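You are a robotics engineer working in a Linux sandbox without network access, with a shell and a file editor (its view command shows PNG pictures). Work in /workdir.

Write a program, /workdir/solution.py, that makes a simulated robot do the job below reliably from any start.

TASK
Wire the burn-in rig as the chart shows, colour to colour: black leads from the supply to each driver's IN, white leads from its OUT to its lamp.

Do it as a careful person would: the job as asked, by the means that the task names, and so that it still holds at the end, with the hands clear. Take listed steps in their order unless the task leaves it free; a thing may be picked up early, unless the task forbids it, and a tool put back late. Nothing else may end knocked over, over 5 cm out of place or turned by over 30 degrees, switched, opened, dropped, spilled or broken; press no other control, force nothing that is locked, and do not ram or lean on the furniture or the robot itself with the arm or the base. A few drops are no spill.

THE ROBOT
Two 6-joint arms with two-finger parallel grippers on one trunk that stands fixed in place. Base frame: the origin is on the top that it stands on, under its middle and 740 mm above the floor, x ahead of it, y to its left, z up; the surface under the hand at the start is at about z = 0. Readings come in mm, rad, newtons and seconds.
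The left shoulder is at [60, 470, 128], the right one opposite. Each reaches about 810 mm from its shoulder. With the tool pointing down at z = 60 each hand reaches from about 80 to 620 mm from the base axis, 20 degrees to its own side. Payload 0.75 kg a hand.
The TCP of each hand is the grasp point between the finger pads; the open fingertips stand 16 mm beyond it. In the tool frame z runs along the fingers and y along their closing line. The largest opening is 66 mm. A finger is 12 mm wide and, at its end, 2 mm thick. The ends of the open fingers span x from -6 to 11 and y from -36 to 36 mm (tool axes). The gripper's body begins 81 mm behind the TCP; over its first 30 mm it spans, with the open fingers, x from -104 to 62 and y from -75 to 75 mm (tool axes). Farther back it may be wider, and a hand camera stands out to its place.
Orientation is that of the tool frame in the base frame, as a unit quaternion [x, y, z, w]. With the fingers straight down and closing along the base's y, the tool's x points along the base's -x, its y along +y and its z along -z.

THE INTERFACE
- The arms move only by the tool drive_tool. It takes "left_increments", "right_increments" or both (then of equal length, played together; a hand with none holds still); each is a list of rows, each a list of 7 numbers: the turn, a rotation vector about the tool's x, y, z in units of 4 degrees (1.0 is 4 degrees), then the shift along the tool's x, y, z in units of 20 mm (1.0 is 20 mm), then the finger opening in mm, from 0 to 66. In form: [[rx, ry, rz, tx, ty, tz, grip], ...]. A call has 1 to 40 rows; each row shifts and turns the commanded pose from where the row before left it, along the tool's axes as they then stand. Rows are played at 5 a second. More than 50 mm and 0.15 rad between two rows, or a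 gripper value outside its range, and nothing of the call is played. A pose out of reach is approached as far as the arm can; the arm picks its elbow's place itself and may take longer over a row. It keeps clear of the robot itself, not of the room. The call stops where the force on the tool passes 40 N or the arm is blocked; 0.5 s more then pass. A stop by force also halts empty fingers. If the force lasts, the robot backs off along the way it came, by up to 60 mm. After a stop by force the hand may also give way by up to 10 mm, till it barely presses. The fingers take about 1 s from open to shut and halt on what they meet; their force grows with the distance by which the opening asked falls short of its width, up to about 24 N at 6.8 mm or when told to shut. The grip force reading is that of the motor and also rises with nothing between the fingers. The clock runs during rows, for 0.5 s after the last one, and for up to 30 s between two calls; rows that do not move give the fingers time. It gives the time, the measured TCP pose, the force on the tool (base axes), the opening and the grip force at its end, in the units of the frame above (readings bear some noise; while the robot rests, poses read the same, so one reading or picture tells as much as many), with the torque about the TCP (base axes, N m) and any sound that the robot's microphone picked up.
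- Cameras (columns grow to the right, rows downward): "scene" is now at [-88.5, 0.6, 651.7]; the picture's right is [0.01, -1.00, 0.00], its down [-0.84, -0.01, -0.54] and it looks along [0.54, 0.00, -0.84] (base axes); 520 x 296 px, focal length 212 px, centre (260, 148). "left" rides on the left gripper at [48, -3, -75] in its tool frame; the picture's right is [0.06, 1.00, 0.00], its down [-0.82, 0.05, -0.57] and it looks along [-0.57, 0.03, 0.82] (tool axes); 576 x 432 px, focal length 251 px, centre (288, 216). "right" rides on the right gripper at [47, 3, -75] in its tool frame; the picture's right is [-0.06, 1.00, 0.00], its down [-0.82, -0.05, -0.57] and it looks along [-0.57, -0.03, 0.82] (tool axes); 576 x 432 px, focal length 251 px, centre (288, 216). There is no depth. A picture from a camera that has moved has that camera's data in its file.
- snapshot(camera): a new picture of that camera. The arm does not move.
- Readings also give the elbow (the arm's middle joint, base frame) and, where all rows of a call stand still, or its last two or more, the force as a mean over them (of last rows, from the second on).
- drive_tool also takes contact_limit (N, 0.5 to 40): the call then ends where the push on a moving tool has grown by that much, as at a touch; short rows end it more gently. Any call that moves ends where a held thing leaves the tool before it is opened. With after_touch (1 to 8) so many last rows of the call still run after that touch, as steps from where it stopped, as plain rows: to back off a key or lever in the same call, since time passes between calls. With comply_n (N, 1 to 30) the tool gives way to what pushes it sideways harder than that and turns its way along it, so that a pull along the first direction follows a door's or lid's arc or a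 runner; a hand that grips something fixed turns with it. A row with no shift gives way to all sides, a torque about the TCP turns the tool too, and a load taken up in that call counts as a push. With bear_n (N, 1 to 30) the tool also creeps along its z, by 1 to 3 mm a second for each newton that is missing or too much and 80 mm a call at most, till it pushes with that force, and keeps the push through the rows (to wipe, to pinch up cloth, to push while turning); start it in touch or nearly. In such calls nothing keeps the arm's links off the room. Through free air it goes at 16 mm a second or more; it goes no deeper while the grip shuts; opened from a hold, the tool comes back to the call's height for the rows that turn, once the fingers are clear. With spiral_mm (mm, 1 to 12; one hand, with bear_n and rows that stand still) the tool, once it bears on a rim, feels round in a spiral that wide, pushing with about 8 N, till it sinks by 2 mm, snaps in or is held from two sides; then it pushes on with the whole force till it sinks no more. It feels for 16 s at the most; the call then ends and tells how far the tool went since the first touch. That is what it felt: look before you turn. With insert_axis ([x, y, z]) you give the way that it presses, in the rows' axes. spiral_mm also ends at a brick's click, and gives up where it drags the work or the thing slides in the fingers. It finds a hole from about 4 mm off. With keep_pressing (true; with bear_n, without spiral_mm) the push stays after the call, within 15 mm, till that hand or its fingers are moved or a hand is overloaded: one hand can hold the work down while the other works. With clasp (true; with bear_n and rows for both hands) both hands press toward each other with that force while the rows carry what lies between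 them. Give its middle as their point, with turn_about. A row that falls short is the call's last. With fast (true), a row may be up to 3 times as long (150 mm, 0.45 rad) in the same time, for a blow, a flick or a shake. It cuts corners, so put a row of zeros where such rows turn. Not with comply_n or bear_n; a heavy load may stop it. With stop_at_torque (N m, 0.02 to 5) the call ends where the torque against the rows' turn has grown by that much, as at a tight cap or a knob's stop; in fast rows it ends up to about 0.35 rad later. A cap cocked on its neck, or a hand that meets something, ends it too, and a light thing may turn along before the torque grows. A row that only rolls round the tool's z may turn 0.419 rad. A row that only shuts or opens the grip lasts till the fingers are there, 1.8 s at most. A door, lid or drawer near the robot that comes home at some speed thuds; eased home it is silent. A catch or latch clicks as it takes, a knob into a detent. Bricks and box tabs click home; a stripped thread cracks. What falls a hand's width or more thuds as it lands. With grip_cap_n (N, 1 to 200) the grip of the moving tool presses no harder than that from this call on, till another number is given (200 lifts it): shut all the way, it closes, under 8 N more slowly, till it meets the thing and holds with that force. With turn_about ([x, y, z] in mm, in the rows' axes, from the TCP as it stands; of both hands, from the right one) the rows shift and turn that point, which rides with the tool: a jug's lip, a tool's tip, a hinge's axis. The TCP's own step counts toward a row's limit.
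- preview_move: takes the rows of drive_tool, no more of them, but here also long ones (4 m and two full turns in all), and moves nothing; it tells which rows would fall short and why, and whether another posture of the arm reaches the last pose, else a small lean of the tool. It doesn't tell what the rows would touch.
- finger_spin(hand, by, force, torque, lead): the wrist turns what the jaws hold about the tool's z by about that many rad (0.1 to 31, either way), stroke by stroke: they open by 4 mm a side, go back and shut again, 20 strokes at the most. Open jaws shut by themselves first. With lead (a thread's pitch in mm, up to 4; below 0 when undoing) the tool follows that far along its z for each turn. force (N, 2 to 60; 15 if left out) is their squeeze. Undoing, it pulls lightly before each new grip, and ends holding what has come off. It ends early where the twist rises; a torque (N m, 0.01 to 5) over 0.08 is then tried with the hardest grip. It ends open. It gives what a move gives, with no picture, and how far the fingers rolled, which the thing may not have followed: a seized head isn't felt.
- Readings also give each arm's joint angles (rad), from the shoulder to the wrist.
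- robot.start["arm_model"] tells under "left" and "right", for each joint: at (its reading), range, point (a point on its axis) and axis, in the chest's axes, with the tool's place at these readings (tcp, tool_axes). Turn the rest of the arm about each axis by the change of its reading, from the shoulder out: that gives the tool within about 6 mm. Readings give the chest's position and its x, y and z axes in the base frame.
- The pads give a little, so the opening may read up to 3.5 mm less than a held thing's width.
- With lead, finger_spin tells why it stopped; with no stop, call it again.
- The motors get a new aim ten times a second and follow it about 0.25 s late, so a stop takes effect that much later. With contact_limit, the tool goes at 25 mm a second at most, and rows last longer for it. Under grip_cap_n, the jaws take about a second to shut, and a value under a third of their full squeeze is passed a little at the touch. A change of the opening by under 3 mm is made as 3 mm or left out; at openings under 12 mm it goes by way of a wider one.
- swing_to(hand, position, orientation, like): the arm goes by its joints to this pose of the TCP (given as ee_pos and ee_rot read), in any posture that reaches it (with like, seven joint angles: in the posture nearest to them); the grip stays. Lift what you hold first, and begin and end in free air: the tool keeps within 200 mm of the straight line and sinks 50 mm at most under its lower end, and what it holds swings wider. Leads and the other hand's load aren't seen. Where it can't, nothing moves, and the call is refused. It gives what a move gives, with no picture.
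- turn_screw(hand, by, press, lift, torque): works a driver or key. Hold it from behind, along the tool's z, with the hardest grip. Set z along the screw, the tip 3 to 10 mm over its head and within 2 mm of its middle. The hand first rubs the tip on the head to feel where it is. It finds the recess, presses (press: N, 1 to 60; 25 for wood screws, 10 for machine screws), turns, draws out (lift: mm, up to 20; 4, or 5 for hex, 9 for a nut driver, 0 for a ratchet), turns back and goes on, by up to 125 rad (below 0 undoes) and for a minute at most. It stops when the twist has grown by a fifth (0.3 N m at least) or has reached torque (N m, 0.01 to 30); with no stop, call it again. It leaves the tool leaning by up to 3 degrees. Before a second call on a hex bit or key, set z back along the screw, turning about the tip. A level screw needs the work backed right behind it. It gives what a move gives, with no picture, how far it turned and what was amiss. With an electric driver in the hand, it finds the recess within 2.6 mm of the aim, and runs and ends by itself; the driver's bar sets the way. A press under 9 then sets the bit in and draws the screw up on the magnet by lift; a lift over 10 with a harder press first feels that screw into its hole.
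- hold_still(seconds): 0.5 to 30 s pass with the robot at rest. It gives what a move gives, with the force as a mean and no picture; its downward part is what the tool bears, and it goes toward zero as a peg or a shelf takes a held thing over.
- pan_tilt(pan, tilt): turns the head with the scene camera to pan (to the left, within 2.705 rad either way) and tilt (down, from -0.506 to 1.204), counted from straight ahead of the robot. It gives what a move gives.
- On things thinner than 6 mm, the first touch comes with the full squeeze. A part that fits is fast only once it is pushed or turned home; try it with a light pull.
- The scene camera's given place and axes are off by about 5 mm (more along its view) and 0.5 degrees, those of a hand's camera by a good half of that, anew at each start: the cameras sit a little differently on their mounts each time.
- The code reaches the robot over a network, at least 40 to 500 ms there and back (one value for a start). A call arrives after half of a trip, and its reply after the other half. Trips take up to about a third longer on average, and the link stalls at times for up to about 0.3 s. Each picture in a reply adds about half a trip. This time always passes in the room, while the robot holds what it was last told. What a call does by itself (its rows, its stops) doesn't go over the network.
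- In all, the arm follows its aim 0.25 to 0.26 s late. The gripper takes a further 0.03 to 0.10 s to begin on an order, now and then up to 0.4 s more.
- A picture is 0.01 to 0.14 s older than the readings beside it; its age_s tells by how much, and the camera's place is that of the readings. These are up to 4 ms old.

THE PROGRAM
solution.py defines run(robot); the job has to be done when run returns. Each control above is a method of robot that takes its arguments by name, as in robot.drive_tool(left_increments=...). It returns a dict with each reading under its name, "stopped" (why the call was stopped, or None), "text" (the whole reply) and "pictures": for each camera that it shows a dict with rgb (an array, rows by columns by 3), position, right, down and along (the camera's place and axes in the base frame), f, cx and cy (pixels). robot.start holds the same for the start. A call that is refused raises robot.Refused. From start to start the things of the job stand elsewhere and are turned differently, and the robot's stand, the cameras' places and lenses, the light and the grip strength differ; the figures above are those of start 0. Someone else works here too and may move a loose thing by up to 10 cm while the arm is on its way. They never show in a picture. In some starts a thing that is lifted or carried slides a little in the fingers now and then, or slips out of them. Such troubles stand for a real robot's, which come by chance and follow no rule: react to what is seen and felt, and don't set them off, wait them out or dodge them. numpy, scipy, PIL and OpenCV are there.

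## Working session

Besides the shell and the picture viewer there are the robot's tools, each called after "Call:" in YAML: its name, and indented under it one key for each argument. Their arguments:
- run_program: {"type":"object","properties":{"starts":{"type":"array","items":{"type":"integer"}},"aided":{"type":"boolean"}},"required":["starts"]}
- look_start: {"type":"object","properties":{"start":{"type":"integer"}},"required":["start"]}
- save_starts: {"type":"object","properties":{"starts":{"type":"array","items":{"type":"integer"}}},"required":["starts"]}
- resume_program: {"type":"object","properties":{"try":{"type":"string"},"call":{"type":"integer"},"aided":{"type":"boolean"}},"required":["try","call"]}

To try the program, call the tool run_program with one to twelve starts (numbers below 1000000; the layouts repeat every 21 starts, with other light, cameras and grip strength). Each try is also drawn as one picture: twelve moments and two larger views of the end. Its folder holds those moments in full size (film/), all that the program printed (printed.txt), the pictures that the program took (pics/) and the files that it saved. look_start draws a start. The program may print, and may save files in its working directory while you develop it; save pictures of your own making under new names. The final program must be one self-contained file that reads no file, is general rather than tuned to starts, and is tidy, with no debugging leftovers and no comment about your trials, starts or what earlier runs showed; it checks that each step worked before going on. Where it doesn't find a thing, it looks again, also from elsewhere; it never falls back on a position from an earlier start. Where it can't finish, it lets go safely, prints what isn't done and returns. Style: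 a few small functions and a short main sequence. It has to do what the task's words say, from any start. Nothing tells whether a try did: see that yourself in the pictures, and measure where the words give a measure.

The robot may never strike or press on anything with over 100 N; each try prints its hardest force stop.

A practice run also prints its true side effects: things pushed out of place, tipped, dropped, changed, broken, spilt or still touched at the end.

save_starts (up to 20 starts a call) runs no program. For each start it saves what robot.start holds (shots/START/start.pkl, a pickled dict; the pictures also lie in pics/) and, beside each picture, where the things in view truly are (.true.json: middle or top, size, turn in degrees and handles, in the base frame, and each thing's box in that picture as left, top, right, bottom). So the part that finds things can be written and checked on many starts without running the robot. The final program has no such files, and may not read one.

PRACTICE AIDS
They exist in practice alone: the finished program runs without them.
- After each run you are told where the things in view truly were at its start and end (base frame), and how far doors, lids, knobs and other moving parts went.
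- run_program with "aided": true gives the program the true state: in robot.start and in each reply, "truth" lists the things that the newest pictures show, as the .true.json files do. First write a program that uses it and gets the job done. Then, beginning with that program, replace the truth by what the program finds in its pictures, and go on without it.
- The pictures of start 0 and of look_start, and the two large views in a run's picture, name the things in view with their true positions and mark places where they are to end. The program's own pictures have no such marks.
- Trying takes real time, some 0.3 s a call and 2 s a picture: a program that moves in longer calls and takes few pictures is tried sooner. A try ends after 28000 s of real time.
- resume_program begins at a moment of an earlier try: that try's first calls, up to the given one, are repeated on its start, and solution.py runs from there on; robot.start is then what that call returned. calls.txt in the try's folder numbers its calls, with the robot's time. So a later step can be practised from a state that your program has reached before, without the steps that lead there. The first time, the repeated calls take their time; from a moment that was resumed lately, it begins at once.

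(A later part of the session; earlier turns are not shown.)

```bash
cd /workdir; cat parts/c_rig.py parts/d_bench.py
```

```text
# The rig

def colour_masks(rgb):
    hue, vivid, value = cv2.split(cv2.cvtColor(cv2.GaussianBlur(rgb, (0, 0), 0.7) / np.float32(255), cv2.COLOR_RGB2HSV))
    return {name: np.uint8((vivid > 0.42) & (value > 0.14) & (abs(wrap(hue - own)) < 20)) for name, own in HUES.items()}


def find_holes(rgb):
    """The panel's colour and the pixel of each dark, convex spot inside a coloured area."""
    found, value = [], rgb.max(2).astype(float)
    for colour, mask in colour_masks(rgb).items():
        outlines, tree = cv2.findContours(mask, cv2.RETR_CCOMP, cv2.CHAIN_APPROX_NONE)
        for outline, links in zip(outlines, tree[0] if outlines else []):
            area = cv2.contourArea(outline)
            if links[3] < 0 or not 12 < area < 1200 or area < 0.9 * cv2.contourArea(cv2.convexHull(outline)):
                continue
            spot = cv2.drawContours(np.zeros_like(mask), [outline], -1, 1, -1)
            around = np.median(value[cv2.dilate(spot, np.ones((5, 5))) > spot])
            if value[spot > 0].min() < 0.6 * around:
                moments = cv2.moments(np.clip(0.8 * around - value, 0, None) * spot)
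                found.append((colour, np.array([moments["m10"], moments["m01"]]) / moments["m00"]))
    return found


def find_rig(robot):
    """The rig's place (x, y, yaw) before the robot and the colour of each socket, from the head's camera."""
    panels = np.array([[0, y + dy, z] for y in SOCKET_Y for dy in (-11, 11) for z in (20, 46)])
    bare = np.array([[-9, y, 0] for y in SOCKET_Y] + [[0, s * y, 30] for y in (288, 361, 435) for s in (-1, 1)])
    spots = grid(range(330, 540, 4), range(-200, 200, 4), [0])
    for pan, tilt in ((0, 1.0), (0, 0.8), (0.2, 0.9), (-0.2, 0.9)):
        robot.pan_tilt(pan=pan, tilt=tilt)
        view = View(robot.snapshot(camera="scene")["pictures"]["scene"])
        masks, best = np.float32(np.dstack(list(colour_masks(view.rgb).values()))), (0, None, [])
        for yaw in np.arange(-12, 13, 1.5):
            seen = sample(masks, view.pixels(spots[:, None] + np.vstack([panels, bare]) @ axes_of(yaw).T))
            shares = seen[:, :len(panels)].reshape(len(spots), 16, 4, 4).mean(2)
            scores = shares.max(2).sum(1) - 0.7 * seen[:, len(panels):].sum((1, 2))
            if scores.max() > best[0]:
                best = scores.max(), [*spots[scores.argmax(), :2], yaw], shares[scores.argmax()].argmax(1)
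        if best[0] > 10 and len(set(zip(best[2], TAKES, map(role, SOCKET_Y)))) == 16:
            return best[1], [list(HUES)[number] for number in best[2]]
    raise Trouble("the rig is not to be seen")


def role(y):
    return "supply" if abs(y) < 90 else "driver" if abs(y) < 280 else "lamp"


class Rig:
    """The rig, the arms placed in its frame, the sockets that hold a plug, where their other plugs were left,
    and where the plugs of loose leads were laid down."""

    def __init__(self, robot, arms):
        self.arms, self.filled, self.left_at, self.laid = arms, set(), {}, []
        place, self.colours = find_rig(robot)
        self.set_place(place)
        views = [(arm, view, find_holes(view.rgb)) for arm in arms for view in self.views_of_holes(arm)]
        for slack, within in ((0.2, 0.04), (0.04, 0.015), (0, 0.012)):
            misfits = self.calibrate([(arm, view, *self.match(arm.locate(view), holes, slack, within))
                                      for arm, view, holes in views], "soft_l1" if slack else "cauchy")
        if len(misfits) < 80 or np.median(np.abs(misfits)) > 0.6:
            raise Trouble("the sockets are not seen well enough")

    def set_place(self, place):
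        self.place, base = place, np.linalg.inv(frame([*place[:2], 0], axes_of(place[2])))
        for arm in self.arms:
            arm.aim, arm.base = base @ np.linalg.inv(arm.base) @ arm.aim, base
        self.mast = base[:2, 3]
        self.robot_parts = [(self.mast, 48)] + [(arm.foot, 104) for arm in self.arms]

    @staticmethod
    def views_of_holes(arm):
        for back, aside, height, yaw, pitch in ((150, 360, 130, 0, 10), (100, 300, 90, 35, 0), (100, 300, 90, -40, 0),
                                                (70, 230, 100, 0, -15), (220, 200, 70, 10, 30), (90, 130, 80, 40, 0),
                                                (90, 130, 80, -40, 0), (60, 60, 80, 0, 0), (200, 60, 130, 0, 10)):
            stance = np.array([-back, arm.sign * aside, height, yaw, pitch, 0])
            if arm.reaches(stance):
                arm.move(stance, rest=3)
                yield arm.look()
        arm.park()

    def match(self, view, holes, slack, within):
        """Sockets and their pixels, under the small turn of the camera that explains the most holes."""
        if not holes:
            return [], []
        pixels = np.array([pixel for _, pixel in holes])
        seen, wanted = view.rays(pixels), unit(SOCKETS - view.pose[:3, 3])
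        alike = np.array([[colour == own for own in self.colours] for colour, _ in holes])
        turns = [np.cross(seen[i], wanted[j]) for i, j in np.argwhere(alike & (seen @ wanted.T > np.cos(slack)))]
        options = []
        for turn in [np.zeros(3)] + turns:
            apart = np.where(alike, norm((seen @ spin(turn).T)[:, None] - wanted), 9)
            sockets = np.flatnonzero(apart.min(0) < within)
            options.append((len(sockets) - 3 * norm(turn), sockets, pixels[apart.argmin(0)[sockets]]))
        return max(options, key=lambda option: option[0])[1:]

    def calibrate(self, sightings, loss):
        """Fits the rig's place, the joints' offsets and the cameras' mounts; gives what is left over, in pixels."""
        spread = np.tile([0.03] * 6 + [3] * 3 + [0.006] * 3, 2)

        def misfits(values):
            self.set_place(values[:3])
            for arm, own in zip(self.arms, values[3:].reshape(2, 2, 6)):
                arm.offsets, arm.mount_error = own
            off = [(arm.locate(view).pixels(SOCKETS[sockets]) - pixels).ravel()
                   for arm, view, sockets, pixels in sightings if len(sockets) > 1]
            return np.concatenate([0.5 * values[3:] / spread] + off)

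        guess = np.concatenate([self.place] + [np.r_[arm.offsets, arm.mount_error] for arm in self.arms])
        return misfits(least_squares(misfits, guess, loss=loss, x_scale=np.r_[10, 10, 1, spread], max_nfev=25).x)[24:]

    def partner(self, socket):
        """The socket that the same lead has to go to."""
        return next(other for other in range(16) if other != socket
                    and (self.colours[other], TAKES[other]) == (self.colours[socket], TAKES[socket]))

    def arm_at(self, y):
        return self.arms[int(y < self.mast[1])]

    def empty(self, kind):
        return [socket for socket in range(16) if TAKES[socket] is kind and socket not in self.filled]

    def begun(self, kind):
        """The sockets of half wired leads, each with the place where the other plug should be."""
        return {socket: self.left_at.get(socket, BACKS[socket]) for socket in map(self.partner, self.empty(kind))
                if socket in self.filled}

    def near_loops(self, points, sockets, margin=10):
        """1 for points within the margin of the loops that these sockets' leads make, falling to 0 over 20 mm."""
        distance = np.full(points.shape[:-1], np.inf)
        for socket in sockets:
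            one, other = SOCKET_Y[socket], SOCKET_Y[self.partner(socket)]
            radius = max(abs(one - other) / 2, 40)
            straight = 35 + TAKES[socket].cable / 2 - 1.6 * radius
            off = np.hypot(excess(-points[..., 0] - straight), points[..., 1] - (one + other) / 2)
            distance = np.minimum(distance, off - radius)
        return np.clip(1 - (distance - margin) / 20, 0, 1)

    @property
    def due(self):
        """The kind of lead whose turn it is."""
        return BLACK if self.empty(BLACK) else WHITE

    @property
    def wired(self):
        return [socket for socket in self.filled if self.partner(socket) in self.filled]

    def name(self, socket):
        return f"the {self.colours[socket]} {role(SOCKET_Y[socket])}'s socket for the {TAKES[socket].name} lead"

    def blocks(self, stance, opening):
        """Whether a hand there would touch the rig, a seated plug or the robot itself, or come down on a loop."""
        up, across, out, side = grid(range(0, 97, 6), (0, 0.5, 1), (0, 1), (-1, 1)).T
        fingers = np.column_stack([-1 - 0.44 * up + across * (10 + 0.79 * up),
                                   side * (opening / 2 + out * np.minimum(1 + 0.56 * up, 31)), 16 - up])
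        body = np.vstack([grid((-104, -60, 68), (-20, 20), [-90]), grid((-30, 0, 30), (-75, 75), [-81])])
        points = carry(pose_of(stance), np.vstack([fingers, body]))
        x, y, z = points.T
        at_plug = (np.abs(y[:, None] - SOCKETS[list(self.filled), 1]) < 10).any(1)
        at_robot = np.any([norm(points[:, :2] - place) < radius for place, radius in self.robot_parts], 0)
        at_loop = (self.near_loops(points, self.filled, 0) > 0) & (norm(points - stance[:3]) > 70)
        return any((x > -2) & (z < 58) | at_plug & (x > -45) & (z < 45) | at_loop & (z < 40) | at_robot)

    def allows(self, arm, route, opening):
        stances = [*route] + [stance for leg in zip(route, route[1:]) for stance in arm.path(*leg, 100)[:-1]]
        return all(not self.blocks(stance, opening) and arm.reaches(stance) for stance in stances) \
            and arm.gets_through(lifted(route[0], 100), *route)


# The leads

End = namedtuple("End", "kind plug course far socket")


def line_of(end):
    return np.vstack([end.plug[:2], end.course[:, :2], end.far])


def same_lead(end, other):
    return norm([end.plug[:2], end.far] - other.plug[:2]).min() < 1


class Bench:
    """The bench before the rig from above, a pixel to the mm: how much lighter than the bare top each spot is."""
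    CORNER, SIZE = np.array([-680, -470]), (1360, 469)

    def __init__(self, views, rig):
        self.open = np.zeros(self.SIZE[::-1], np.float32)
        self.open[:, abs(np.arange(self.SIZE[0]) - self.pixels(rig.mast)[0]) < 560] = 1
        for place, radius in rig.robot_parts:
            cv2.circle(self.open, self.pixels(place).astype(int).tolist(), radius + 14, 0, -1)
        total = np.zeros((*self.open.shape, 4), np.float32)
        for view in views:
            self.add(view, total)
        self.seen = np.float32(total[..., 3] > 1e-6)
        ratios = cv2.GaussianBlur(total[..., :3] / np.maximum(total[..., 3:], 1e-6), (0, 0), 0.7)
        lighter, warmer = ratios.mean(2), cv2.GaussianBlur(ratios @ np.float32([1, -0.5, -0.5]), (0, 0), 1)
        self.shows = {BLACK: np.clip((warmer - lighter - 0.22) / 0.22, 0, 1),
                      WHITE: np.clip((lighter + warmer / 2 - 0.18) / 0.2, 0, 1)}
        self.tinted = np.float32(warmer > 0.03)
        self.taken = cv2.morphologyEx(self.tinted * (np.maximum(*self.shows.values()) > 0.4), cv2.MORPH_OPEN, np.ones((3, 3)))

    def add(self, view, total):
        corners = grid((-20, 20), (-20, 20), [4]) + [*(view.pose[:2, 3] + 48 * view.pose[:2, 2]), 0]
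        mapping = cv2.getPerspectiveTransform(np.float32(view.pixels(corners)), np.float32(self.pixels(corners)))
        trust = cv2.erode(cv2.warpPerspective(view.weights(), mapping, self.SIZE), np.ones((3, 3))) * self.open
        left, top, width, height = cv2.boundingRect(np.uint8(trust > 0))
        if width * height == 0:
            return
        window = np.s_[top:top + height, left:left + width]
        rgb, trust = np.float32(cv2.warpPerspective(view.rgb, mapping, self.SIZE)[window]), trust[window][..., None]
        small, known = rgb[::2, ::5], np.float32(trust[::2, ::5] > 0).repeat(3, 2)
        guessed = cv2.blur(small * known, (15, 25)) / np.maximum(cv2.blur(known, (15, 25)), 1e-6)
        bare = cv2.resize(cv2.medianBlur(np.where(known, small, guessed).astype(np.uint8), 21), (width, height))
        total[window] += np.dstack([np.log((rgb + 4) / (np.float32(bare) + 4)) * trust, trust])

    @classmethod
    def pixels(cls, points):
        return np.asarray(points, float)[..., 1::-1] - cls.CORNER

    def at(self, image, points):
        return sample(image, self.pixels(points))

    def covered_by(self, ends, width):
        lines = [np.int32(self.pixels(line_of(end))) for end in ends]
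        return cv2.polylines(np.zeros_like(self.seen), lines, False, 1, width)

    def crowding(self, spots, grip, margin):
        """How much lies where the fingers come down and close, at each spot (x, y, yaw)."""
        aside = np.linspace(grip.width / 2 + margin, grip.opening / 2 + 4, 4)
        return self.at(self.taken, lay(spots, grid(range(-12, 9, 2), np.r_[aside, -aside]))).mean(-1)

    def centred(self, kind, spot):
        """A spot (x, y, heading) moved sideways onto the middle of a cable, and how well that shows there."""
        spots = np.column_stack([lay(spot, grid([0], np.arange(-5, 5.1, 0.25))), [spot[2]] * 41])
        shows = self.at(self.shows[kind], lay(spots, grid(range(-8, 9, 2), (-1, 1)))).mean(1)
        return np.average(spots, 0, excess(shows - 0.7 * shows.max()) + 1e-6), shows.max()

    def room(self, end):
        """An image of the distance to the nearest thing other than this lead."""
        free = np.uint8((self.taken == 0) & (self.seen > 0))
        bodies = [lay(end.plug, [[-18, 0], [14, 0]]), lay(end.course[-1], [[4, 0], [36, 0]])]
        cv2.polylines(free, [np.int32(self.pixels(end.course))], False, 1, 9)
        cv2.polylines(free, np.int32(self.pixels(bodies[:1 + (end.socket is None)])), False, 1, 24)
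        return cv2.distanceTransform(free, cv2.DIST_L2, 3)

    def plug_likeness(self, kind, places):
        parts = ((1.0, grid(range(-11, 12, 3), (-5.5, -2, 2, 5.5))),
                 (0.4, grid(range(-40, -14, 4), [0])),
                 (-0.5, grid(range(-12, 13, 4), (-11, 11))),
                 (-0.4, grid((-27, -24, -21), (-6.5, 6.5))),
                 (-0.3, grid((27, 30), (-5, -2, 2, 5))),
                 (0.2 * kind.shade, grid((17, 20), (-3.5, 3.5))))
        corners = self.at(self.shows[kind], lay(places, grid((-9, 9), (-5, 5)))).min(-1)
        return sum(worth * self.at(self.shows[kind], lay(places, points)).mean(-1) for worth, points in parts) \
            + 0.3 * corners - 0.7 - 0.2 * (kind is WHITE)

    def plugs(self, kind):
        """Places (x, y, heading of the tip) of whatever looks like a plug, with a score of 1 at the best."""
        thick = cv2.GaussianBlur(self.shows[kind], (0, 0), 5)
        peaks = np.argwhere((thick > 0.6) & (thick >= cv2.dilate(thick, np.ones((13, 13)))))
        found = []
        for peak in peaks + self.CORNER[::-1]:
            places = [*peak, 0] + grid(range(-8, 9, 2), range(-8, 9, 2), range(0, 360, 10))
            scores = self.plug_likeness(kind, places)
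            ahead = np.abs(wrap(places[:, 2] - places[scores.argmax(), 2])) < 90
            for half in (ahead, ~ahead):
                near = places[half][scores[half].argmax()] + grid(*[np.arange(-2, 2.1, 0.5)] * 2, range(-8, 9, 2))
                fine = self.plug_likeness(kind, near)
                found.append((fine.max(), near[fine >= fine.max() - 0.02].mean(0)))
        kept = []
        for score, place in sorted(found, key=lambda item: -item[0]):
            known = any(norm((place - other)[:2]) < 11 and abs(wrap(place[2] - other[2])) < 60 for _, other in kept)
            if score > 0.42 and not known and lay(place, [[-RELIEF, 0], [RELIEF, 0]])[:, 0].max() < 2:
                kept.append((score, place))
        return kept

    def trace(self, kind, plug, known=()):
        """The likeliest courses of the cable from a plug's back, in steps of 10 mm, and each one's cost so far."""
        shows = np.minimum(1.3 * cv2.GaussianBlur(self.shows[kind], (0, 0), 1.2), 1)
        shows = np.maximum(shows, 0.5 - self.seen) * (1 - 0.8 * self.covered_by(known, 9))
        paths = np.array([[[*lay(plug, [[-RELIEF, 0]])[0], plug[2] + 180, 0]]])
        turns = np.outer((-1, 1), (4, 8, 13, 20, 32, 55, 80, 105)).ravel()
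        for _ in range(kind.cable // 10):
            bends = np.tile([0, *turns], len(paths))
            paths = paths.repeat(len(turns) + 1, 0)
            last = paths[:, -1]
            step = 10 * towards(last[:, 2] + bends)
            miss = 1 - (self.at(shows, last[:, :2] + step) + self.at(shows, last[:, :2] + step / 2)) / 2
            after = last + np.column_stack([step, bends, miss + np.minimum((bends / 20) ** 2, 2 + abs(bends) / 50)])
            order = after[:, 3].argsort()
            cells = np.round(after[order, :3] / [2.5, 2.5, 6]) @ [1, 1e3, 1e6]
            order = order[np.sort(np.unique(cells, return_index=True)[1])[:400]]
            paths = np.concatenate([paths[order], after[order, None]], 1)
        return paths

    def joins(self, kind, plugs, begun):
        """Each way in which a plug may be joined to another one or to a socket: its cost, and its loose ends."""
        for score, plug in plugs:
            paths = self.trace(kind, plug)
            for other_score, other in plugs:
                off = paths[:, -1, :2] - lay(other, [[-RELIEF, 0]])
                misfit = (off @ towards(other[2]) / 9) ** 2 + (off @ towards(other[2] + 90) / 4) ** 2 \
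                    + (wrap(paths[:, -1, 2] - other[2]) / 15) ** 2
                costs = paths[:, -1, 3] + np.minimum(misfit, 9 + (norm(off) / 12) ** 2) + 6 * (2 - score - other_score)
                course = paths[costs.argmin(), :, :3]
                if costs.min() < 14 + 12 * (min(score, other_score) > 0.7):
                    yield costs.min(), [End(kind, plug, course, other[:2], None),
                                        End(kind, other, course[::-1] + [0, 0, 180], plug[:2], None)]
            for socket, expected in begun.items():
                chord = BACKS[socket] - paths[:, -11, :2]
                costs = paths[:, -11, 3] + ((norm(chord) - 88) / 14) ** 2 \
                    + (wrap(bearing(chord) - 0.6 * wrap(paths[:, -11, 2])) / 18) ** 2
                cost = 6 + min(costs.min(), 11) + 15 * (1 - score) + min(norm(plug[:2] - expected) / 30, 6)
                if cost < 28 and norm(plug[:2] - BACKS[socket]) < kind.cable + RELIEF + 10:
                    yield cost, [End(kind, plug, paths[costs.argmin(), :-10, :3], BACKS[socket], socket)]

    def lone_ends(self, kind, plugs, known):
        """The ends that clear plugs make which were not joined. If just two are left, they are taken to be of one lead."""
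        lone = []
        for score, plug in plugs:
            if score > 0.7 and not self.at(self.covered_by(known + lone, 14), plug) > 0:
                course = self.trace(kind, plug, known + lone)[0, :, :3]
                lone.append(End(kind, plug, course, lay(course[-1], [[RELIEF, 0]])[0], None))
        if len(lone) == 2 and norm(lone[0].plug[:2] - lone[1].plug[:2]) < kind.cable:
            return [one._replace(course=one.course[:15], far=other.plug[:2]) for one, other in (lone, lone[::-1])]
        return lone

    def leads(self, kind, begun):
        """The loose ends of a kind; begun tells, for each socket of a half wired lead, where its other plug should be."""
        plugs, ends = self.plugs(kind), []
        for _, new in sorted(self.joins(kind, plugs, begun), key=lambda join: join[0]):
            if not any(norm((one.plug - old.plug)[:2]) < 11 or one.socket == old.socket is not None
                       for one, old in product(new, ends)):
                ends += new
        ends += self.lone_ends(kind, plugs, ends)
        for socket in set(begun) - {end.socket for end in ends}:
            paths = self.trace(kind, np.array([-13, SOCKET_Y[socket], 0]), ends)
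            costs = paths[:, -1, 3] + norm(paths[:, -1, :2] - begun[socket]) / 30 + excess(paths[:, -1, 0] + 60) / 10
            course = paths[costs.argmin(), ::-1, :3] + [0, 0, 180]
            plug = np.r_[lay(course[0], [[-RELIEF, 0]])[0], course[0, 2] - 180]
            ends.insert(0, End(kind, plug, course[:-10], BACKS[socket], socket))
        return ends


def views_across(rig, spot):
    """Up to two views of a spot (x, y, heading) on the bench, from places side by side."""
    arm, views = rig.arm_at(spot[1]), []
    outward = bearing(spot[:2] - arm.foot)
    yaw = outward + wrap(2 * (spot[2] - outward)) / 2
    for x, y in lay([*spot[:2], yaw], grid([45], (55, -55, 0))):
        stance = next(arm.above(np.r_[min(x, 10), y, yaw]), None) if len(views) < 2 else None
        if stance is not None and rig.allows(arm, [stance], 66):
            arm.move(stance, rest=3)
            views.append(arm.look())
    arm.park()
    return views


def height_near(place, end, other, views, benches):
    """The height of a cable on either side of the place where it meets another, from its parallax."""
    spots = end.course[norm(end.course[:, None, :2] - line_of(other)).min(1) > 9]
    base, heights = (views[0].pose[:2, 3] - views[1].pose[:2, 3]) / views[0].pose[2, 3], []
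    for spot in spots[norm(spots[:, :2] - place).argsort()[:4]]:
        (first, sure), (second, also_sure) = (bench.centred(end.kind, spot) for bench in benches)
        across = towards(spot[2] + 90)
        if min(sure, also_sure) > 0.4 and abs(base @ across) > 0.15:
            heights.append((second - first)[:2] @ across / (base @ across))
    return np.median(heights or [np.nan])


def find_piles(rig, bench, ends):
    """Loose leads that cross: the upper, the lower and the place. Of two that differ in colour, the lower shows a gap;
    the one laid down last is likelier to be on top. In doubt, as at a slight angle, each counts as the lower one."""
    leads = [end for count, end in enumerate(ends)
             if end.socket is None and not any(same_lead(end, other) for other in ends[:count])]
    for pair in combinations(leads, 2):
        lines = [np.linspace(line[:-1], line[1:], 5, axis=1).reshape(-1, 2) for line in map(line_of, pair)]
        apart = norm(lines[0][:, None] - lines[1])
        place = lines[0][apart.min(1).argmin()]
        headings = [end.course[norm(end.course[:, :2] - place).argmin(), 2] for end in pair]
        slight = abs(wrap(2 * (headings[0] - headings[1]))) < 40
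        if apart.min() > (2 if slight else 4):
            continue
        if pair[0].kind is not pair[1].kind:
            levels = [3 * bench.at(bench.shows[end.kind], line[norm(line - place) < 12]).min() for end, line in zip(pair, lines)]
        else:
            views = views_across(rig, np.r_[place, headings[0]])
            benches = [Bench([view], rig) for view in views]
            levels = [height_near(place, *two, views, benches) if len(views) == 2 else 0 for two in (pair, pair[::-1])]
        moved = [max([-1] + [count for count, spot in enumerate(rig.laid) if norm(line[[0, -1]] - spot).min() < 25])
                 for line in lines]
        above = np.nan_to_num(levels[0] - levels[1]) * (not slight) + np.sign(moved[0] - moved[1])
        yield from ((*two, place) for two, odds in ((pair, above), (pair[::-1], -above)) if odds > -0.6)
```

```bash
cd /workdir; cat parts/e_fit.py parts/f_plan.py; cat dev/wrap.py
```

```text
# A plug from close by

def on_its_side(gap):
    return gap < OUTLINE[1] + OUTLINE[2] - 0.4


def plug_edges(kind, outline, lens, in_hand):
    """Short stretches of a plug's edges as seen from a lens above it: their points, and the way to the darker side."""
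    length, width, height = outline
    along, dark = np.array([-0.8, 0, 0.8]), kind.shade
    front, back = (-height if way * lens[0] > length else height for way in (1, -1))
    edges = []
    for side in (-1, 1):
        flank = (height - 1) * (-1 if side * lens[1] > width else 1)
        edges += [(grid(x + 2 * along, [side * width], [flank]), (0, side * dark, 0)) for x in (-7, 0, 8.5)]
        edges += [(grid([-length], side * (4.6 + 0.5 * along), [back]), (-dark, 0, 0))]
        if in_hand:
            edges += [(grid([1 - length], side * (y + along), [height + 0.4]), (1, 0, 0)) for y in (1, 2.5, 4)]
        if kind is BLACK:
            edges += [(grid([length], side * (4.4 + 0.8 * along), [front]), (-1, 0, 0))] * 2
            edges += [(grid([kind.tip - 0.7], side * (0.5 + 0.5 * along), [1.5]), (1, 0, 0))]
        else:
            edges += [(grid([length - 0.4], side * (5.6 + 0.3 * along), [front]), (1, 0, 0)),
                      (grid([kind.tip - 0.2], side * (2 + 1.5 * along), [front / 2]), (1, 0, 0)),
                      (grid(19.5 + 1.2 * along, [side * 4.7], [flank * 0.6]), (0, side, 0))]
    return (np.array(part, float) for part in zip(*edges))


def fit_plug(view, pictures, kind, pose, in_hand):
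    """Shifts a plug's pose till its edges lie on those in the pictures. It may yaw on the bench and pitch in a hand."""
    spans, axis = ((6, 2, 8, 27), np.array([0, 1, 0])) if in_hand else ((7, 6, 0, 12), np.array([0, 0, 1]))
    outline = np.take(OUTLINE, (0, 2, 1)) if on_its_side(view.gap) else OUTLINE
    points, darker = plug_edges(kind, outline, carry(np.linalg.inv(pose), view.pose[:3, 3]), in_hand)
    images = [cv2.GaussianBlur(np.float32(rgb), (0, 0), 0.7) / np.median(rgb) for rgb in pictures]

    def scores(shifts, turn, blur):
        pairs = np.stack([points + way * blur * darker[:, None] for way in (-1, 1)])
        pixels = view.pixels(carry(pose, pairs.reshape(-1, 3) @ spin(np.radians(turn) * axis).T + shifts[:, None]))
        sides = np.array([sample(image, pixels).reshape(-1, *pairs.shape).mean(3) for image in images])
        rises, (x, _, z) = sides[:, :, 0] - sides[:, :, 1], shifts.T
        unusual = (x / 3, (z - 0.15 * abs(turn)) / (1 + abs(turn) / 10), turn / 4)
        return np.log1p((excess(rises.mean(3)) + rises.std(3)) / 0.06).mean((0, 2)) \
            - 0.02 * sum(np.log1p(value ** 2) for value in unusual) - 0.04 * excess(z - 2 - abs(turn) / 4)

    best = np.zeros(4)
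    for fine in (0.6, 0.15):
        steps = fine * np.array([1, 1, 2, 5])
        *ranges, turns = (at + np.arange(-count, count + 1) * step for at, count, step in zip(best, spans // steps, steps))
        shifts = grid(*ranges)
        row, column = divmod(np.argmax([scores(shifts, turn, 0.25 + fine) for turn in turns]), len(shifts))
        best, spans = np.r_[shifts[column], turns[row]], np.minimum(spans, 1.6 * steps)
    return pose @ frame(best[:3], spin(np.radians(best[3]) * axis))


# What to do next

Grip = namedtuple("Grip", "width opening height range leans")
BY_PLUG = Grip(14, 24, 1.0, 345, (0, 12, -12, 22, -22))
BY_CABLE = Grip(4, 14, -0.7, 170, (0, 12, -12, 22, -22, 32, -32))
Job = namedtuple("Job", "arm end grip spot route socket leaves")


def grasp_at(spot, grip, lean, above=0.0):
    """The stance that has the fingertips astride a spot (x, y, yaw), the lower one at the grip's height."""
    tips = np.r_[spot[:2], grip.height + above + (grip.width / 2 + 1) * abs(np.sin(np.radians(lean)))]
    return np.r_[tips + axes_of(spot[2], 0, lean) @ [-2, 0, 16], spot[2], 0, lean]


def unwound(plugs, fars, goals):
    """The headings of plugs, counted so that turning them to zero on the way to the goals puts no loop in the cable."""
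    return wrap(plugs[..., 2], wrap(bearing(plugs[..., :2] - fars), bearing(goals - fars)))


def pointing_away(places, fars):
    return np.concatenate([places, bearing(places - fars)[..., None]], -1)


def trailed(kind, fars, socket):
    """Where the far plugs of leads come to lie when the near ones go into the socket."""
    chord, length = fars - BACKS[socket], kind.cable + RELIEF
    return BACKS[socket] + unit(chord) * np.clip(norm(chord), 0.8 * length, 0.97 * length)[..., None]


def tries_at(spot, tried):
    return sum(norm((job.spot - spot)[:2]) < 15 for job in tried)


def intrusion(rig, lines, sockets):
    """How far each point of loose leads, from plug to plug, is in the way of these sockets' loops."""
    return rig.near_loops(lines, sockets, np.r_[25, [8] * (lines.shape[-2] - 2), 25])


def arch(start, goal, fars, length, least, most=180):
    """Stances on the way that lift a lead's slack; fars are the places of its far plug before and after."""
    span = np.sqrt(excess(length ** 2 - least ** 2))
    first, last = (np.r_[far + (stance[:2] - far) * min(1, span / norm(stance[:2] - far)), least, stance[3:]]
                   for stance, far in zip((start, goal), fars))
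    middle = (first + last) / 2
    slack = norm(start[:2] - fars[0]) ** 2 - norm(middle[:2] - np.mean(fars, 0)) ** 2
    return [first, lifted(middle, max(least, min(0.85 * np.sqrt(excess(slack)), most))), last]


class Choice:
    """The ways to go on with one loose end of a lead, and what each would cost. Half wired leads come first, then the
    black ones. A lead that lies under another would twist round it, and one under a loop would catch on it:
    so the upper lead goes first, and leads are moved off from where a loop is to be."""

    def __init__(self, rig, bench, end, ends, piles, tried):
        self.rig, self.bench, self.end, self.tried = rig, bench, end, tried
        self.room, self.length, self.loose = bench.room(end), end.kind.cable + RELIEF, end.socket is None
        self.others = [other for other in ends if other.socket is None and not same_lead(end, other)]
        self.sockets = self.open_sockets() if self.loose else [rig.partner(end.socket)]
        self.due = end.kind is rig.due
        self.waiting = [other for other in self.others if other.kind is not rig.due and self.intrudes(other)]
        spared = self.waiting + [other for other in self.others if other.kind is rig.due and not self.due]
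        self.forbidden = bench.covered_by(spared, 24)
        self.under = [(upper, place) for upper, lower, place in piles if same_lead(end, lower)]
        self.covers = any(same_lead(end, upper) and (lower.kind is rig.due or self.intrudes(lower)) for upper, lower, _ in piles)
        self.low = self.under or self.loose and rig.near_loops(line_of(end), rig.wired, -20).max() > 0

    def intrudes(self, end):
        return intrusion(self.rig, line_of(end), self.rig.empty(self.rig.due)).max() == 1

    def twists(self, plugs):
        """How often the lead would be swung over one that it lies under, with its plug taken to these places."""
        count = 0
        for upper, place in self.under:
            first = bearing(self.end.plug[:2] - place)
            swing = wrap(bearing(plugs[:, :2] - place) - first)
            for half in wrap(bearing(line_of(upper)[[0, -1]] - place) - first):
                count += (swing * half > 0) & (abs(swing) > abs(half) - 5)
        return count

    def sprawl(self, lines):
        """How far a lead that is due reaches out to a side where a waiting one has to be put."""
        sides = [np.sign(other.plug[1] + other.far[1]) for other in self.waiting if self.due]
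        return np.max([excess(side * lines[..., 1] - 220).mean(-1) / 40 for side in [0, *sides]], 0)

    def open_sockets(self):
        """The sockets at which the lead may be begun: the leftmost leads go to the left."""
        rig, end = self.rig, self.end
        aside = [other.plug[1] + other.far[1] - end.plug[1] - end.far[1] for other in self.others if other.kind is end.kind]
        fresh = np.array([socket for socket in rig.empty(end.kind) if rig.partner(socket) not in rig.filled], int)
        sides = np.sign(SOCKETS[fresh, 1])
        return [int(socket) for socket, side in zip(fresh, sides) if sum(np.sign(aside) == side) < sum(sides == side)]

    def worn(self, spot, to_socket):
        alike = [job for job in self.tried if to_socket == (job.socket is not None)]
        return 4 * sum(norm([job.spot[:2], job.end.plug[:2]] - spot[:2]).min() < 15 for job in alike)

    def cramped(self, plugs):
        return excess(30 - self.bench.at(self.room, lay(plugs, [[-8, 0], [12, 0]])).min(-1)) / 7

    def awkwardness(self, plugs, fars, socket):
        """How badly plugs (x, y, heading) would lie for the arm that is to take them to the socket."""
        rig, arm = self.rig, self.rig.arms[SOCKET_Y[socket] < 0]
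        reach, from_mast = norm(plugs[..., :2] - arm.foot), plugs[..., :2] - rig.mast
        wrist = arm.swivel(plugs) + arm.sign * unwound(plugs, fars, BACKS[socket])
        beyond = [(plugs[..., 0] + 60) / 20, (reach - 545) / 20, (195 - reach) / 20, (145 - norm(from_mast)) / 20,
                  (abs(from_mast[..., 1]) - 500) / 8, (40 - from_mast[..., 0]) / 15, (abs(wrist) - 150) / 20]
        return 2 * np.sqrt(excess(beyond)).sum(0) + self.cramped(plugs) + 3 * rig.near_loops(plugs, rig.wired)

    def snags(self, fars, after):
        """Up to 1 as other things lie where the far plug would be dragged along."""
        nearest = self.bench.at(self.room, np.linspace(fars, after, 16)[2:]).min(0)
        return excess(1 - nearest / 12) * np.minimum(norm(after - fars) / 30, 1)

    def scraped(self, fars, after):
        return (5 if self.low else 2) * self.snags(fars, after) + norm(after - fars) / 200

    def sequel(self, plugs, fars, socket):
        """The cost of what follows when these plugs go into the socket: a cable that curls, a far plug that lies ill."""
        if not self.loose:
            return 0
        back, after = BACKS[socket], trailed(self.end.kind, fars, socket)
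        heading = 180 + 1.3 * wrap(bearing(after - back) - 180)
        nearest = norm(np.linspace(plugs[..., :2], back + 0 * fars, 7) - fars).min(0)
        awkward = self.awkwardness(np.concatenate([after, heading[..., None]], -1), back, self.rig.partner(socket))
        return awkward * (1.8 if self.end.kind is WHITE else 1) + 20 * excess(0.72 - nearest / self.length) \
            + self.scraped(fars, after) + norm(plugs[..., :2] - back) / 500

    def hindrance(self, plugs, fars, lines):
        """How hard the lead would be to wire from there, and how much it would be in the way of loops and leads."""
        rig, orders = self.rig, [(plugs, fars), (pointing_away(fars, plugs[..., :2]), plugs[..., :2])]
        wiring = np.min([self.awkwardness(*order, socket) + self.sequel(*order, socket)
                         for order in orders[:1 + self.loose] for socket in self.sockets], 0)
        if not self.loose:
            return wiring
        near, clear = intrusion(rig, lines, rig.wired + rig.empty(rig.due)), self.bench.at(self.room, lines)
        crossings = excess(18 - clear).sum(-1) / 40 + excess(12 - clear.min(-1)) / 5
        return wiring * (1 if self.due else 0.4) + 5 * near.max(-1) + 8 * near.mean(-1) \
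            + crossings + 6 * self.bench.at(self.forbidden, lines).max(-1) + 4 * self.sprawl(lines)

    def crowded(self):
        """The cost of pinching the plug itself: it has to be in sight, and beside another the fingers have no room."""
        end, beside = self.end, lay(self.end.plug, [[-2, -13], [-2, 13]])
        wedged = any(norm(beside - place).min() < 15 for other in self.others for place in (other.plug[:2], other.far))
        hidden = self.bench.plug_likeness(end.kind, end.plug) < 0.3
        return 4 * self.bench.crowding(end.plug, BY_PLUG, 6) + 20 * wedged + 100 * hidden

    def covered(self, socket):
        """The cost of making this socket's loop while other leads lie there."""
        most = max([intrusion(self.rig, line_of(other), [socket]).max() for other in self.others], default=0)
        return most + 16 * (most == 1)

    def options(self):
        """Pairs of a cost and of the jobs that go with it."""
        rig, end = self.rig, self.end
        turn = -40 if not self.loose else 0 if self.due else 40
        risk = self.loose * (7 * bool(self.under) + 30 * rig.near_loops(end.plug, rig.wired, -10))
        waits = [turn + self.loose * self.covered(socket) for socket in self.sockets]
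        for socket, wait in zip(self.sockets, waits):
            cost = self.sequel(end.plug, end.far, socket) + 1.5 * self.crowded() + self.worn(end.plug, True)
            yield wait + risk + cost + 13 * bool(self.under), self.carry(socket)
        in_the_way = self.covers or self.intrudes(end) or self.sprawl(line_of(end)) > 0.1
        cost = min(waits + [0] * int(in_the_way), default=0) + risk + 3 + self.worn(end.plug, False) \
            + 0.5 * sum(job.socket is None for job in self.tried)
        for arm in rig.arms:
            if self.sockets and norm(end.course[:12, :2] - arm.foot).min() < 580:
                plugs, fars, gains = self.other_places(arm)
                for grip, extra in ((BY_PLUG, self.crowded()), (BY_CABLE, 3 if end.kind is WHITE else 1.5)):
                    near = np.flatnonzero(norm(plugs[:, :2] - end.plug[:2]) < grip.range)
                    best = near[np.argsort(-gains[near])[:60]]
                    gain = gains[best[0]]
                    best = best[gains[best] > min(gain / 2, gain - 1)]
                    yield cost + extra + 14 / (1 + excess(gain)), self.shift(arm, grip, plugs[best], fars[best])

    def way(self, grasp, goal, after):
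        """A route for the lead. Held high, it tips its far plug up, which then rides over what lies in its way."""
        end = self.end
        length = self.length + RELIEF * self.loose - norm(grasp[:2] - end.plug[:2])
        least = 0.54 * length if self.snags(end.far, after) > 0.2 and not self.low else CARRY_HEIGHT
        over = arch(grasp, goal, [end.far, after], length, max(least, CARRY_HEIGHT), 0 if self.low else 180)
        return [grasp, lifted(grasp), *over, lifted(goal), goal]

    def carry(self, socket):
        """A job that takes the plug straight to the socket, if there is a way."""
        end, y, after = self.end, SOCKET_Y[socket], trailed(self.end.kind, self.end.far, socket)
        spot = np.r_[end.plug[:2], unwound(end.plug, end.far, BACKS[socket])]
        arms = sorted(self.rig.arms, key=lambda arm: -arm.sign * y)
        for lean, arm, roll in product((0, 6, -6, 11, -11), arms, (0, 15, 25) if end.kind is BLACK else [0]):
            grasp, front = grasp_at(spot, BY_PLUG, lean), np.array([-75, y, CARRY_HEIGHT, 0, 0, -arm.sign * roll])
            slackened = lifted(grasp) + (front - lifted(grasp)) * [0.3, 0.3, 0, 0, 0, 1]
            for route in [self.way(grasp, front, after)] * self.loose + [[grasp, lifted(grasp), slackened, front]]:
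                if arm.reaches(np.r_[-5, y, 47, front[3:]]) and self.rig.allows(arm, route, BY_PLUG.opening):
                    yield Job(arm, end, BY_PLUG, spot, route, socket, after)
                    return

    def other_places(self, arm):
        """Places for the plug, where the far plug would then lie, and how much less of a hindrance the lead would be."""
        end, loose = self.end, self.loose
        moves = grid(range(-340, 341, 20), range(-340, 341, 20), (-30, 0, 30))
        moves = moves[(norm(moves[:, :2]) > 35) & (norm(moves[:, :2]) < BY_PLUG.range)]
        chord, before = end.plug[:2] + moves[:, :2] - end.far, wrap(bearing(end.plug[:2] - end.far), end.plug[2])
        plugs = np.column_stack([end.far + chord, wrap(bearing(chord), before) + moves[:, 2]])
        span, reach = norm(chord) / (self.length + RELIEF * loose), norm(plugs[:, :2] - arm.foot)
        fars = end.far + chord * (excess(1 - 0.98 / span) * loose)[:, None]
        slack = 15 * excess(0.96 - span) + 100 * excess(0.9 - span) if loose \
            else 5 * excess(0.88 - span) + 200 * excess(span - 0.93)
        costs = self.hindrance(plugs, fars, np.linspace(plugs[:, :2], fars, 32, axis=1)) + self.cramped(plugs) + slack \
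            + self.scraped(end.far, fars) + norm(moves[:, :2]) / 250 + abs(moves[:, 2]) / 100 \
            + abs(plugs[:, 2] - end.plug[2]) / 120 + excess(reach - 555) + excess(190 - reach) \
            + excess(self.rig.mast[0] + 15 - plugs[:, 0]) + 100 * self.twists(plugs) \
            + 3 * sum(norm(plugs[:, :2] - job.end.plug[:2]) < 50 for job in self.tried if job.socket is None)
        return plugs, fars, self.hindrance(end.plug, end.far, line_of(end)) + 0.5 - costs

    def holds(self, arm, grip):
        """Spots (x, y, yaw) and leans at which the arm might pinch the lead, the best first."""
        holds = []
        for steps, spot in enumerate([self.end.plug] if grip is BY_PLUG else self.end.course[1:14]):
            crowding, swivel = self.bench.crowding(spot, grip, 6), arm.swivel(spot)
            cost = 20 * crowding + steps / 5 + self.worn(spot, False) + 2 * self.rig.near_loops(spot, self.rig.wired)
            for lean, turn in product(grip.leans, (0, 180, -180, 360, -360)):
                yaw = wrap(spot[2]) + turn
                if (grip is BY_PLUG or crowding < 0.2) and abs(swivel + arm.sign * yaw) < 170:
                    holds.append((cost + abs(lean) / 25 + abs(swivel + arm.sign * yaw) / 300, np.r_[spot[:2], yaw], lean))
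        return [hold[1:] for hold in sorted(holds, key=lambda hold: hold[0])]

    def shift(self, arm, grip, places, fars):
        """Jobs that pinch the lead and lay it down with its plug at one of the places."""
        end, offered = self.end, []
        for spot, lean in self.holds(arm, grip):
            grasp = grasp_at(spot, grip, lean)
            if len(offered) > 1 or any(norm(spot[:2] - other) < 15 for other in offered) \
                    or not self.rig.allows(arm, [grasp, lifted(grasp)], grip.opening):
                continue
            for place, far in zip(places, fars):
                turn = place[2] - end.plug[2]
                moved = np.r_[lay([*place[:2], turn], [spot[:2] - end.plug[:2]])[0], spot[2] + turn]
                route = self.way(grasp, grasp_at(moved, grip, lean if grip is BY_CABLE else lean / 2, above=2.5), far)
                if self.rig.allows(arm, route[1:], grip.opening):
                    offered.append(spot[:2])
                    yield Job(arm, end, grip, spot, route, None, place[:2])
                    break


def jobs(rig, bench, tried):
    """Things to do, the best first. No lead is begun while another of its kind is half wired."""
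    ends = [end for kind in (BLACK, WHITE) if rig.empty(kind)
            for end in bench.leads(kind, rig.begun(kind))[:len(rig.empty(kind))]]
    piles = list(find_piles(rig, bench, ends))
    options = [option for end in ends for option in Choice(rig, bench, end, ends, piles, tried).options()]
    for _, offers in sorted(options, key=lambda option: option[0]):
        yield from (job for job in offers if job.socket is None or job.end.socket is not None or not rig.begun(job.end.kind))
"""Runs the parts with logging."""
import sys,pickle,time,traceback,types
sys.path.insert(0,'/workdir/dev')
import numpy as np,cv2
def make(src):
    G={'__name__':'sol'}; exec(src,G)
    np.set_printoptions(precision=1,suppress=True,linewidth=220)
    OUT=open('detail.txt','w'); FINE=open('fine.txt','w'); LOG=dict(views=[],cycles=[]); S=types.SimpleNamespace(rig=None,ends=[],n=0,calls=0)
    def say(*a): print(*a,file=OUT,flush=True); print(*a,file=FINE,flush=True)
    def caller():
        f=sys._getframe(2)
        while f.f_code.co_name in('drive','order','aims','ease','follow','move','settle','fingers','w','look','<genexpr>','<listcomp>'): f=f.f_back
        return f.f_code.co_name
    def wrap(obj,name,after=None,before=None):
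        get=(lambda:obj[name]) if isinstance(obj,dict) else (lambda:getattr(obj,name))
        try: f=get()
        except (KeyError,AttributeError): return
        def w(*a,**k):
            if before: before(*a,**k)
            try: r=f(*a,**k)
            except G['Trouble'] as t:
                if not getattr(t,'told',0): t.told=1; say('  TROUBLE in',name,':',t)
                raise
            if after: after(r,*a,**k)
            return r
        obj.__setitem__(name,w) if isinstance(obj,dict) else setattr(obj,name,w)
    Arm=G['Arm']
    def looked(v,arm):
        v.tag=caller(); v.n=len(LOG['views']); v.cycle=S.n; v.side=arm.side; v.truth=S.truth; d=dict(v.__dict__); cv2.imwrite('v%04d.png'%v.n,d.pop('rgb')[:,:,::-1]); LOG['views'].append(d)
    wrap(Arm,'look',looked)
    def took(r,arm,reply):
        if hasattr(arm,'mount'):
            t=caller()
            print('    ',reply['time'],t,arm.side[0],arm.stance,arm.gap,reply[arm.side+'_wrist_force'],reply.get('heard',''),reply['stopped'] or '',file=FINE,flush=True)
            if 'short' in reply['text']: say('  SHORT',reply['text'][:300])
            if reply.get('heard') and 'snap' not in str(reply.get('heard')): say('  heard',reply['heard'],t)
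    wrap(Arm,'take',took); wrap(Arm,'drive'); wrap(Arm,'gets_through',lambda r,arm,*g:r or say('  no way',arm.side[0],g[min(1,len(g)-1)],g[-1])); wrap(Arm,'move')
    def draw(b,ends,job):
        lay=G['lay']; im=np.dstack([110+140*b.shows[G['WHITE']]-110*b.shows[G['BLACK']]]*3)*(0.6+0.4*b.seen[...,None]); im=im.astype('uint8').copy()
        P=[[-13,-7],[13,-7],[22,0],[13,7],[-13,7]]
        for e in ends:
            cv2.polylines(im,[b.pixels(e.course).astype('int32')],False,(0,0,255) if e.socket is None else (0,255,255))
            cv2.polylines(im,[b.pixels(lay(e.plug,P)).astype('int32')],True,(0,255,0))
        for u,l,_ in S.piles: cv2.polylines(im,[b.pixels(l.course).astype('int32')],False,(255,80,0),2)
        for s in S.rig.filled: cv2.circle(im,b.pixels(G['SOCKETS'][s]-[5,0,0]).astype(int).tolist(),5,(0,200,0),-1)
        if job:
            cv2.circle(im,b.pixels(job.leaves).astype(int).tolist(),6,(0,128,255),-1)
            cv2.polylines(im,[b.pixels(np.array(job.route)[:,:2]).astype('int32')],False,(255,255,0) if job.socket is not None else (255,0,255),2); cv2.circle(im,b.pixels(job.spot).astype(int).tolist(),10,(255,255,0),1)
        im=im[::-1,::-1].copy(); cv2.putText(im,str(S.n),(10,40),0,1.3,(0,255,255),3); cv2.imwrite('bench%02d.png'%S.n,im)
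    def begin(rig,*a): S.rig=rig; S.n+=1; S.ends=[]; S.piles=[]; LOG['cycles'].append(dict(n=S.n,filled=set(rig.filled))); say('== cycle',S.n,'filled',len(rig.filled),'t',rig.arms[0].reply['time'],'call',S.calls,'real %d'%(time.time()-S.t0))
    def swept(b,rig): S.bench=b; draw(b,[],None)
    wrap(G,'sweep',swept,begin)
    def leads(r,b,kind,*a): S.ends+=r; say('  leads',kind.name,len(r),[G['SOCKET_Y'][e.socket] for e in r if e.socket is not None]); draw(b,S.ends,None)
    wrap(G['Bench'],'leads',leads)
    def job(rig,j,*a): say('  job',j.arm.side[0],j.end.kind.name,'plug' if j.grip is G['BY_PLUG'] else 'cable',j.spot,'lean',j.route[0][5],'->',G['SOCKET_Y'][j.socket] if j.socket is not None else 'shift',j.route[-1][[0,1,3,5]]); draw(S.bench,S.ends,j)
    wrap(G,'height_near',lambda r,p,e,*a:say('   height',p,e.plug,'%.1f'%r))
    fp=G['find_piles']
    def piles(*a):
        S.piles=list(fp(*a))
        for u,l,_ in S.piles: say('  pile',u.kind.name,u.plug[:2],'on',l.kind.name,l.plug[:2])
        draw(S.bench,S.ends,None); return S.piles
    G['find_piles']=piles
    wrap(G,'look_closely',lambda r,rig,j,*a:say('   close',r[0]-j.spot,'crowding %.2f'%r[1]),job)
    wrap(G,'take_hold',lambda r,arm,g,*a,**k:say('   held',arm.gap,'off',arm.stance-g))
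    wrap(G,'roll_over',lambda r,rig,j,*a:say('   rolled',r,j.arm.stance,j.arm.gap)); wrap(G,'check_hold'); wrap(G,'seat'); wrap(G,'advance'); wrap(G,'do')
    
    wrap(G,'inspect',lambda r,rig:say('   inspected',len(rig.filled))); wrap(G,'stand_clear')
    I=G['Insertion']
    wrap(I,'line_up',lambda r,i,v:say('   in hand',S.held[:3,3],'->',i.held[:3,3],'pitch %.0f'%i.at(0)[4],'gap',i.arm.gap,'hole',i.hole-G['SOCKETS'][i.socket]),lambda i,r:setattr(S,'held',i.held))
    wrap(I,'feel',lambda r,i:say('   felt %.1f'%i.depth))
    wrap(I,'press',lambda r,i:say('   press',r,'%.1f'%i.depth,i.arm.reply[i.arm.side+'_wrist_force']))
    wrap(I,'learn_from_miss',lambda r,i,v:say('   learnt',i.held))
    def run(robot):
        S.t0=time.time(); S.truth=None
        class R:
            start=robot.start; Refused=robot.Refused
            def __getattr__(s,n):
                def f(**k):
                    S.calls+=1; r=getattr(robot,n)(**k)
                    if n=='snapshot': S.truth=r.get('truth')
                    return r
                return f
        try: G['run'](R())
        finally:
            if S.rig: LOG.update(place=S.rig.place,colours=S.rig.colours,start=robot.start,par=[(a.offsets,a.mount_error) for a in S.rig.arms])
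            pickle.dump(LOG,open('log.pkl','wb')); say('end real %d cpu %d'%(time.time()-S.t0,time.process_time()))
    return run
```

```bash
cd /workdir; ls runs/038 | head -20; grep -c "press False" runs/03[678]/*/detail.txt; grep -B3 -A4 "press False" runs/038/*/detail.txt | cut -c1-190 | head -130
```

```text
ls: cannot access 'runs/038': No such file or directory
grep: runs/03[678]/*/detail.txt: No such file or directory
grep: runs/038/*/detail.txt: No such file or directory
```

```bash
cd /workdir; ls runs | tail -30; cat dev/s.py
```

```text
036_start49
036_start53
036_start56
036_start58
036_start61
036_start65
037_start50
037_start51
037_start52
037_start54
037_start55
037_start57
037_start59
037_start60
037_start63
037_start64
037_start67
037_start74
038_start70
038_start72
038_start73
038_start75
038_start76
038_start77
038_start79
038_start81
038_start82
038_start84
038_start94
038_start95
"""One line per run: the course of the cycles, and whatever was amiss."""
import sys,re,glob
for pat in sys.argv[1:]:
  for f in sorted(glob.glob(f'/workdir/runs/{pat}*/detail.txt'),key=lambda f:int(re.search(r'start(\d+)',f).group(1))):
    line='';notes=[];n=0;filled=0;pend=False
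    for l in open(f):
        w=l.split()
        if pend and (l.startswith('==') or l.startswith('  job') or 'in advance' in l): line+='?'; pend=False
        if 'TROUBLE' in l: pend=False
        if l.startswith('=='): n=w[2]; filled=w[4]; line+=' '
        elif l.startswith('  job'): line+=('s' if w[3]=='cable' else 'p') if 'shift' in l else w[2][0].upper()
        elif 'close None' in l: line+='?'
        elif 'crowding' in l: pend=True
        elif l.startswith('   held'): pend=False
        elif 'TROUBLE' in l: line+='!'; notes.append(f"{n}:"+l.split(' : ',1)[1].strip()[:75])
        elif 'press False' in l: line+='x'
        elif 'heard' in l: notes.append(f"{n}:"+l.strip()[:40])
        elif 'inspected' in l: notes.append(f"{n}:"+l.strip())
        elif 'in hand' in l:
            p=int(re.search(r'pitch (-?\d+)',l).group(1))
            if abs(p)>4: line+=f'({p})'
        elif l.startswith('end'): notes.append(l.strip())
    print(f.split('/')[-2],f'c{n} f{filled}',line,'\n     ','; '.join(notes))
```

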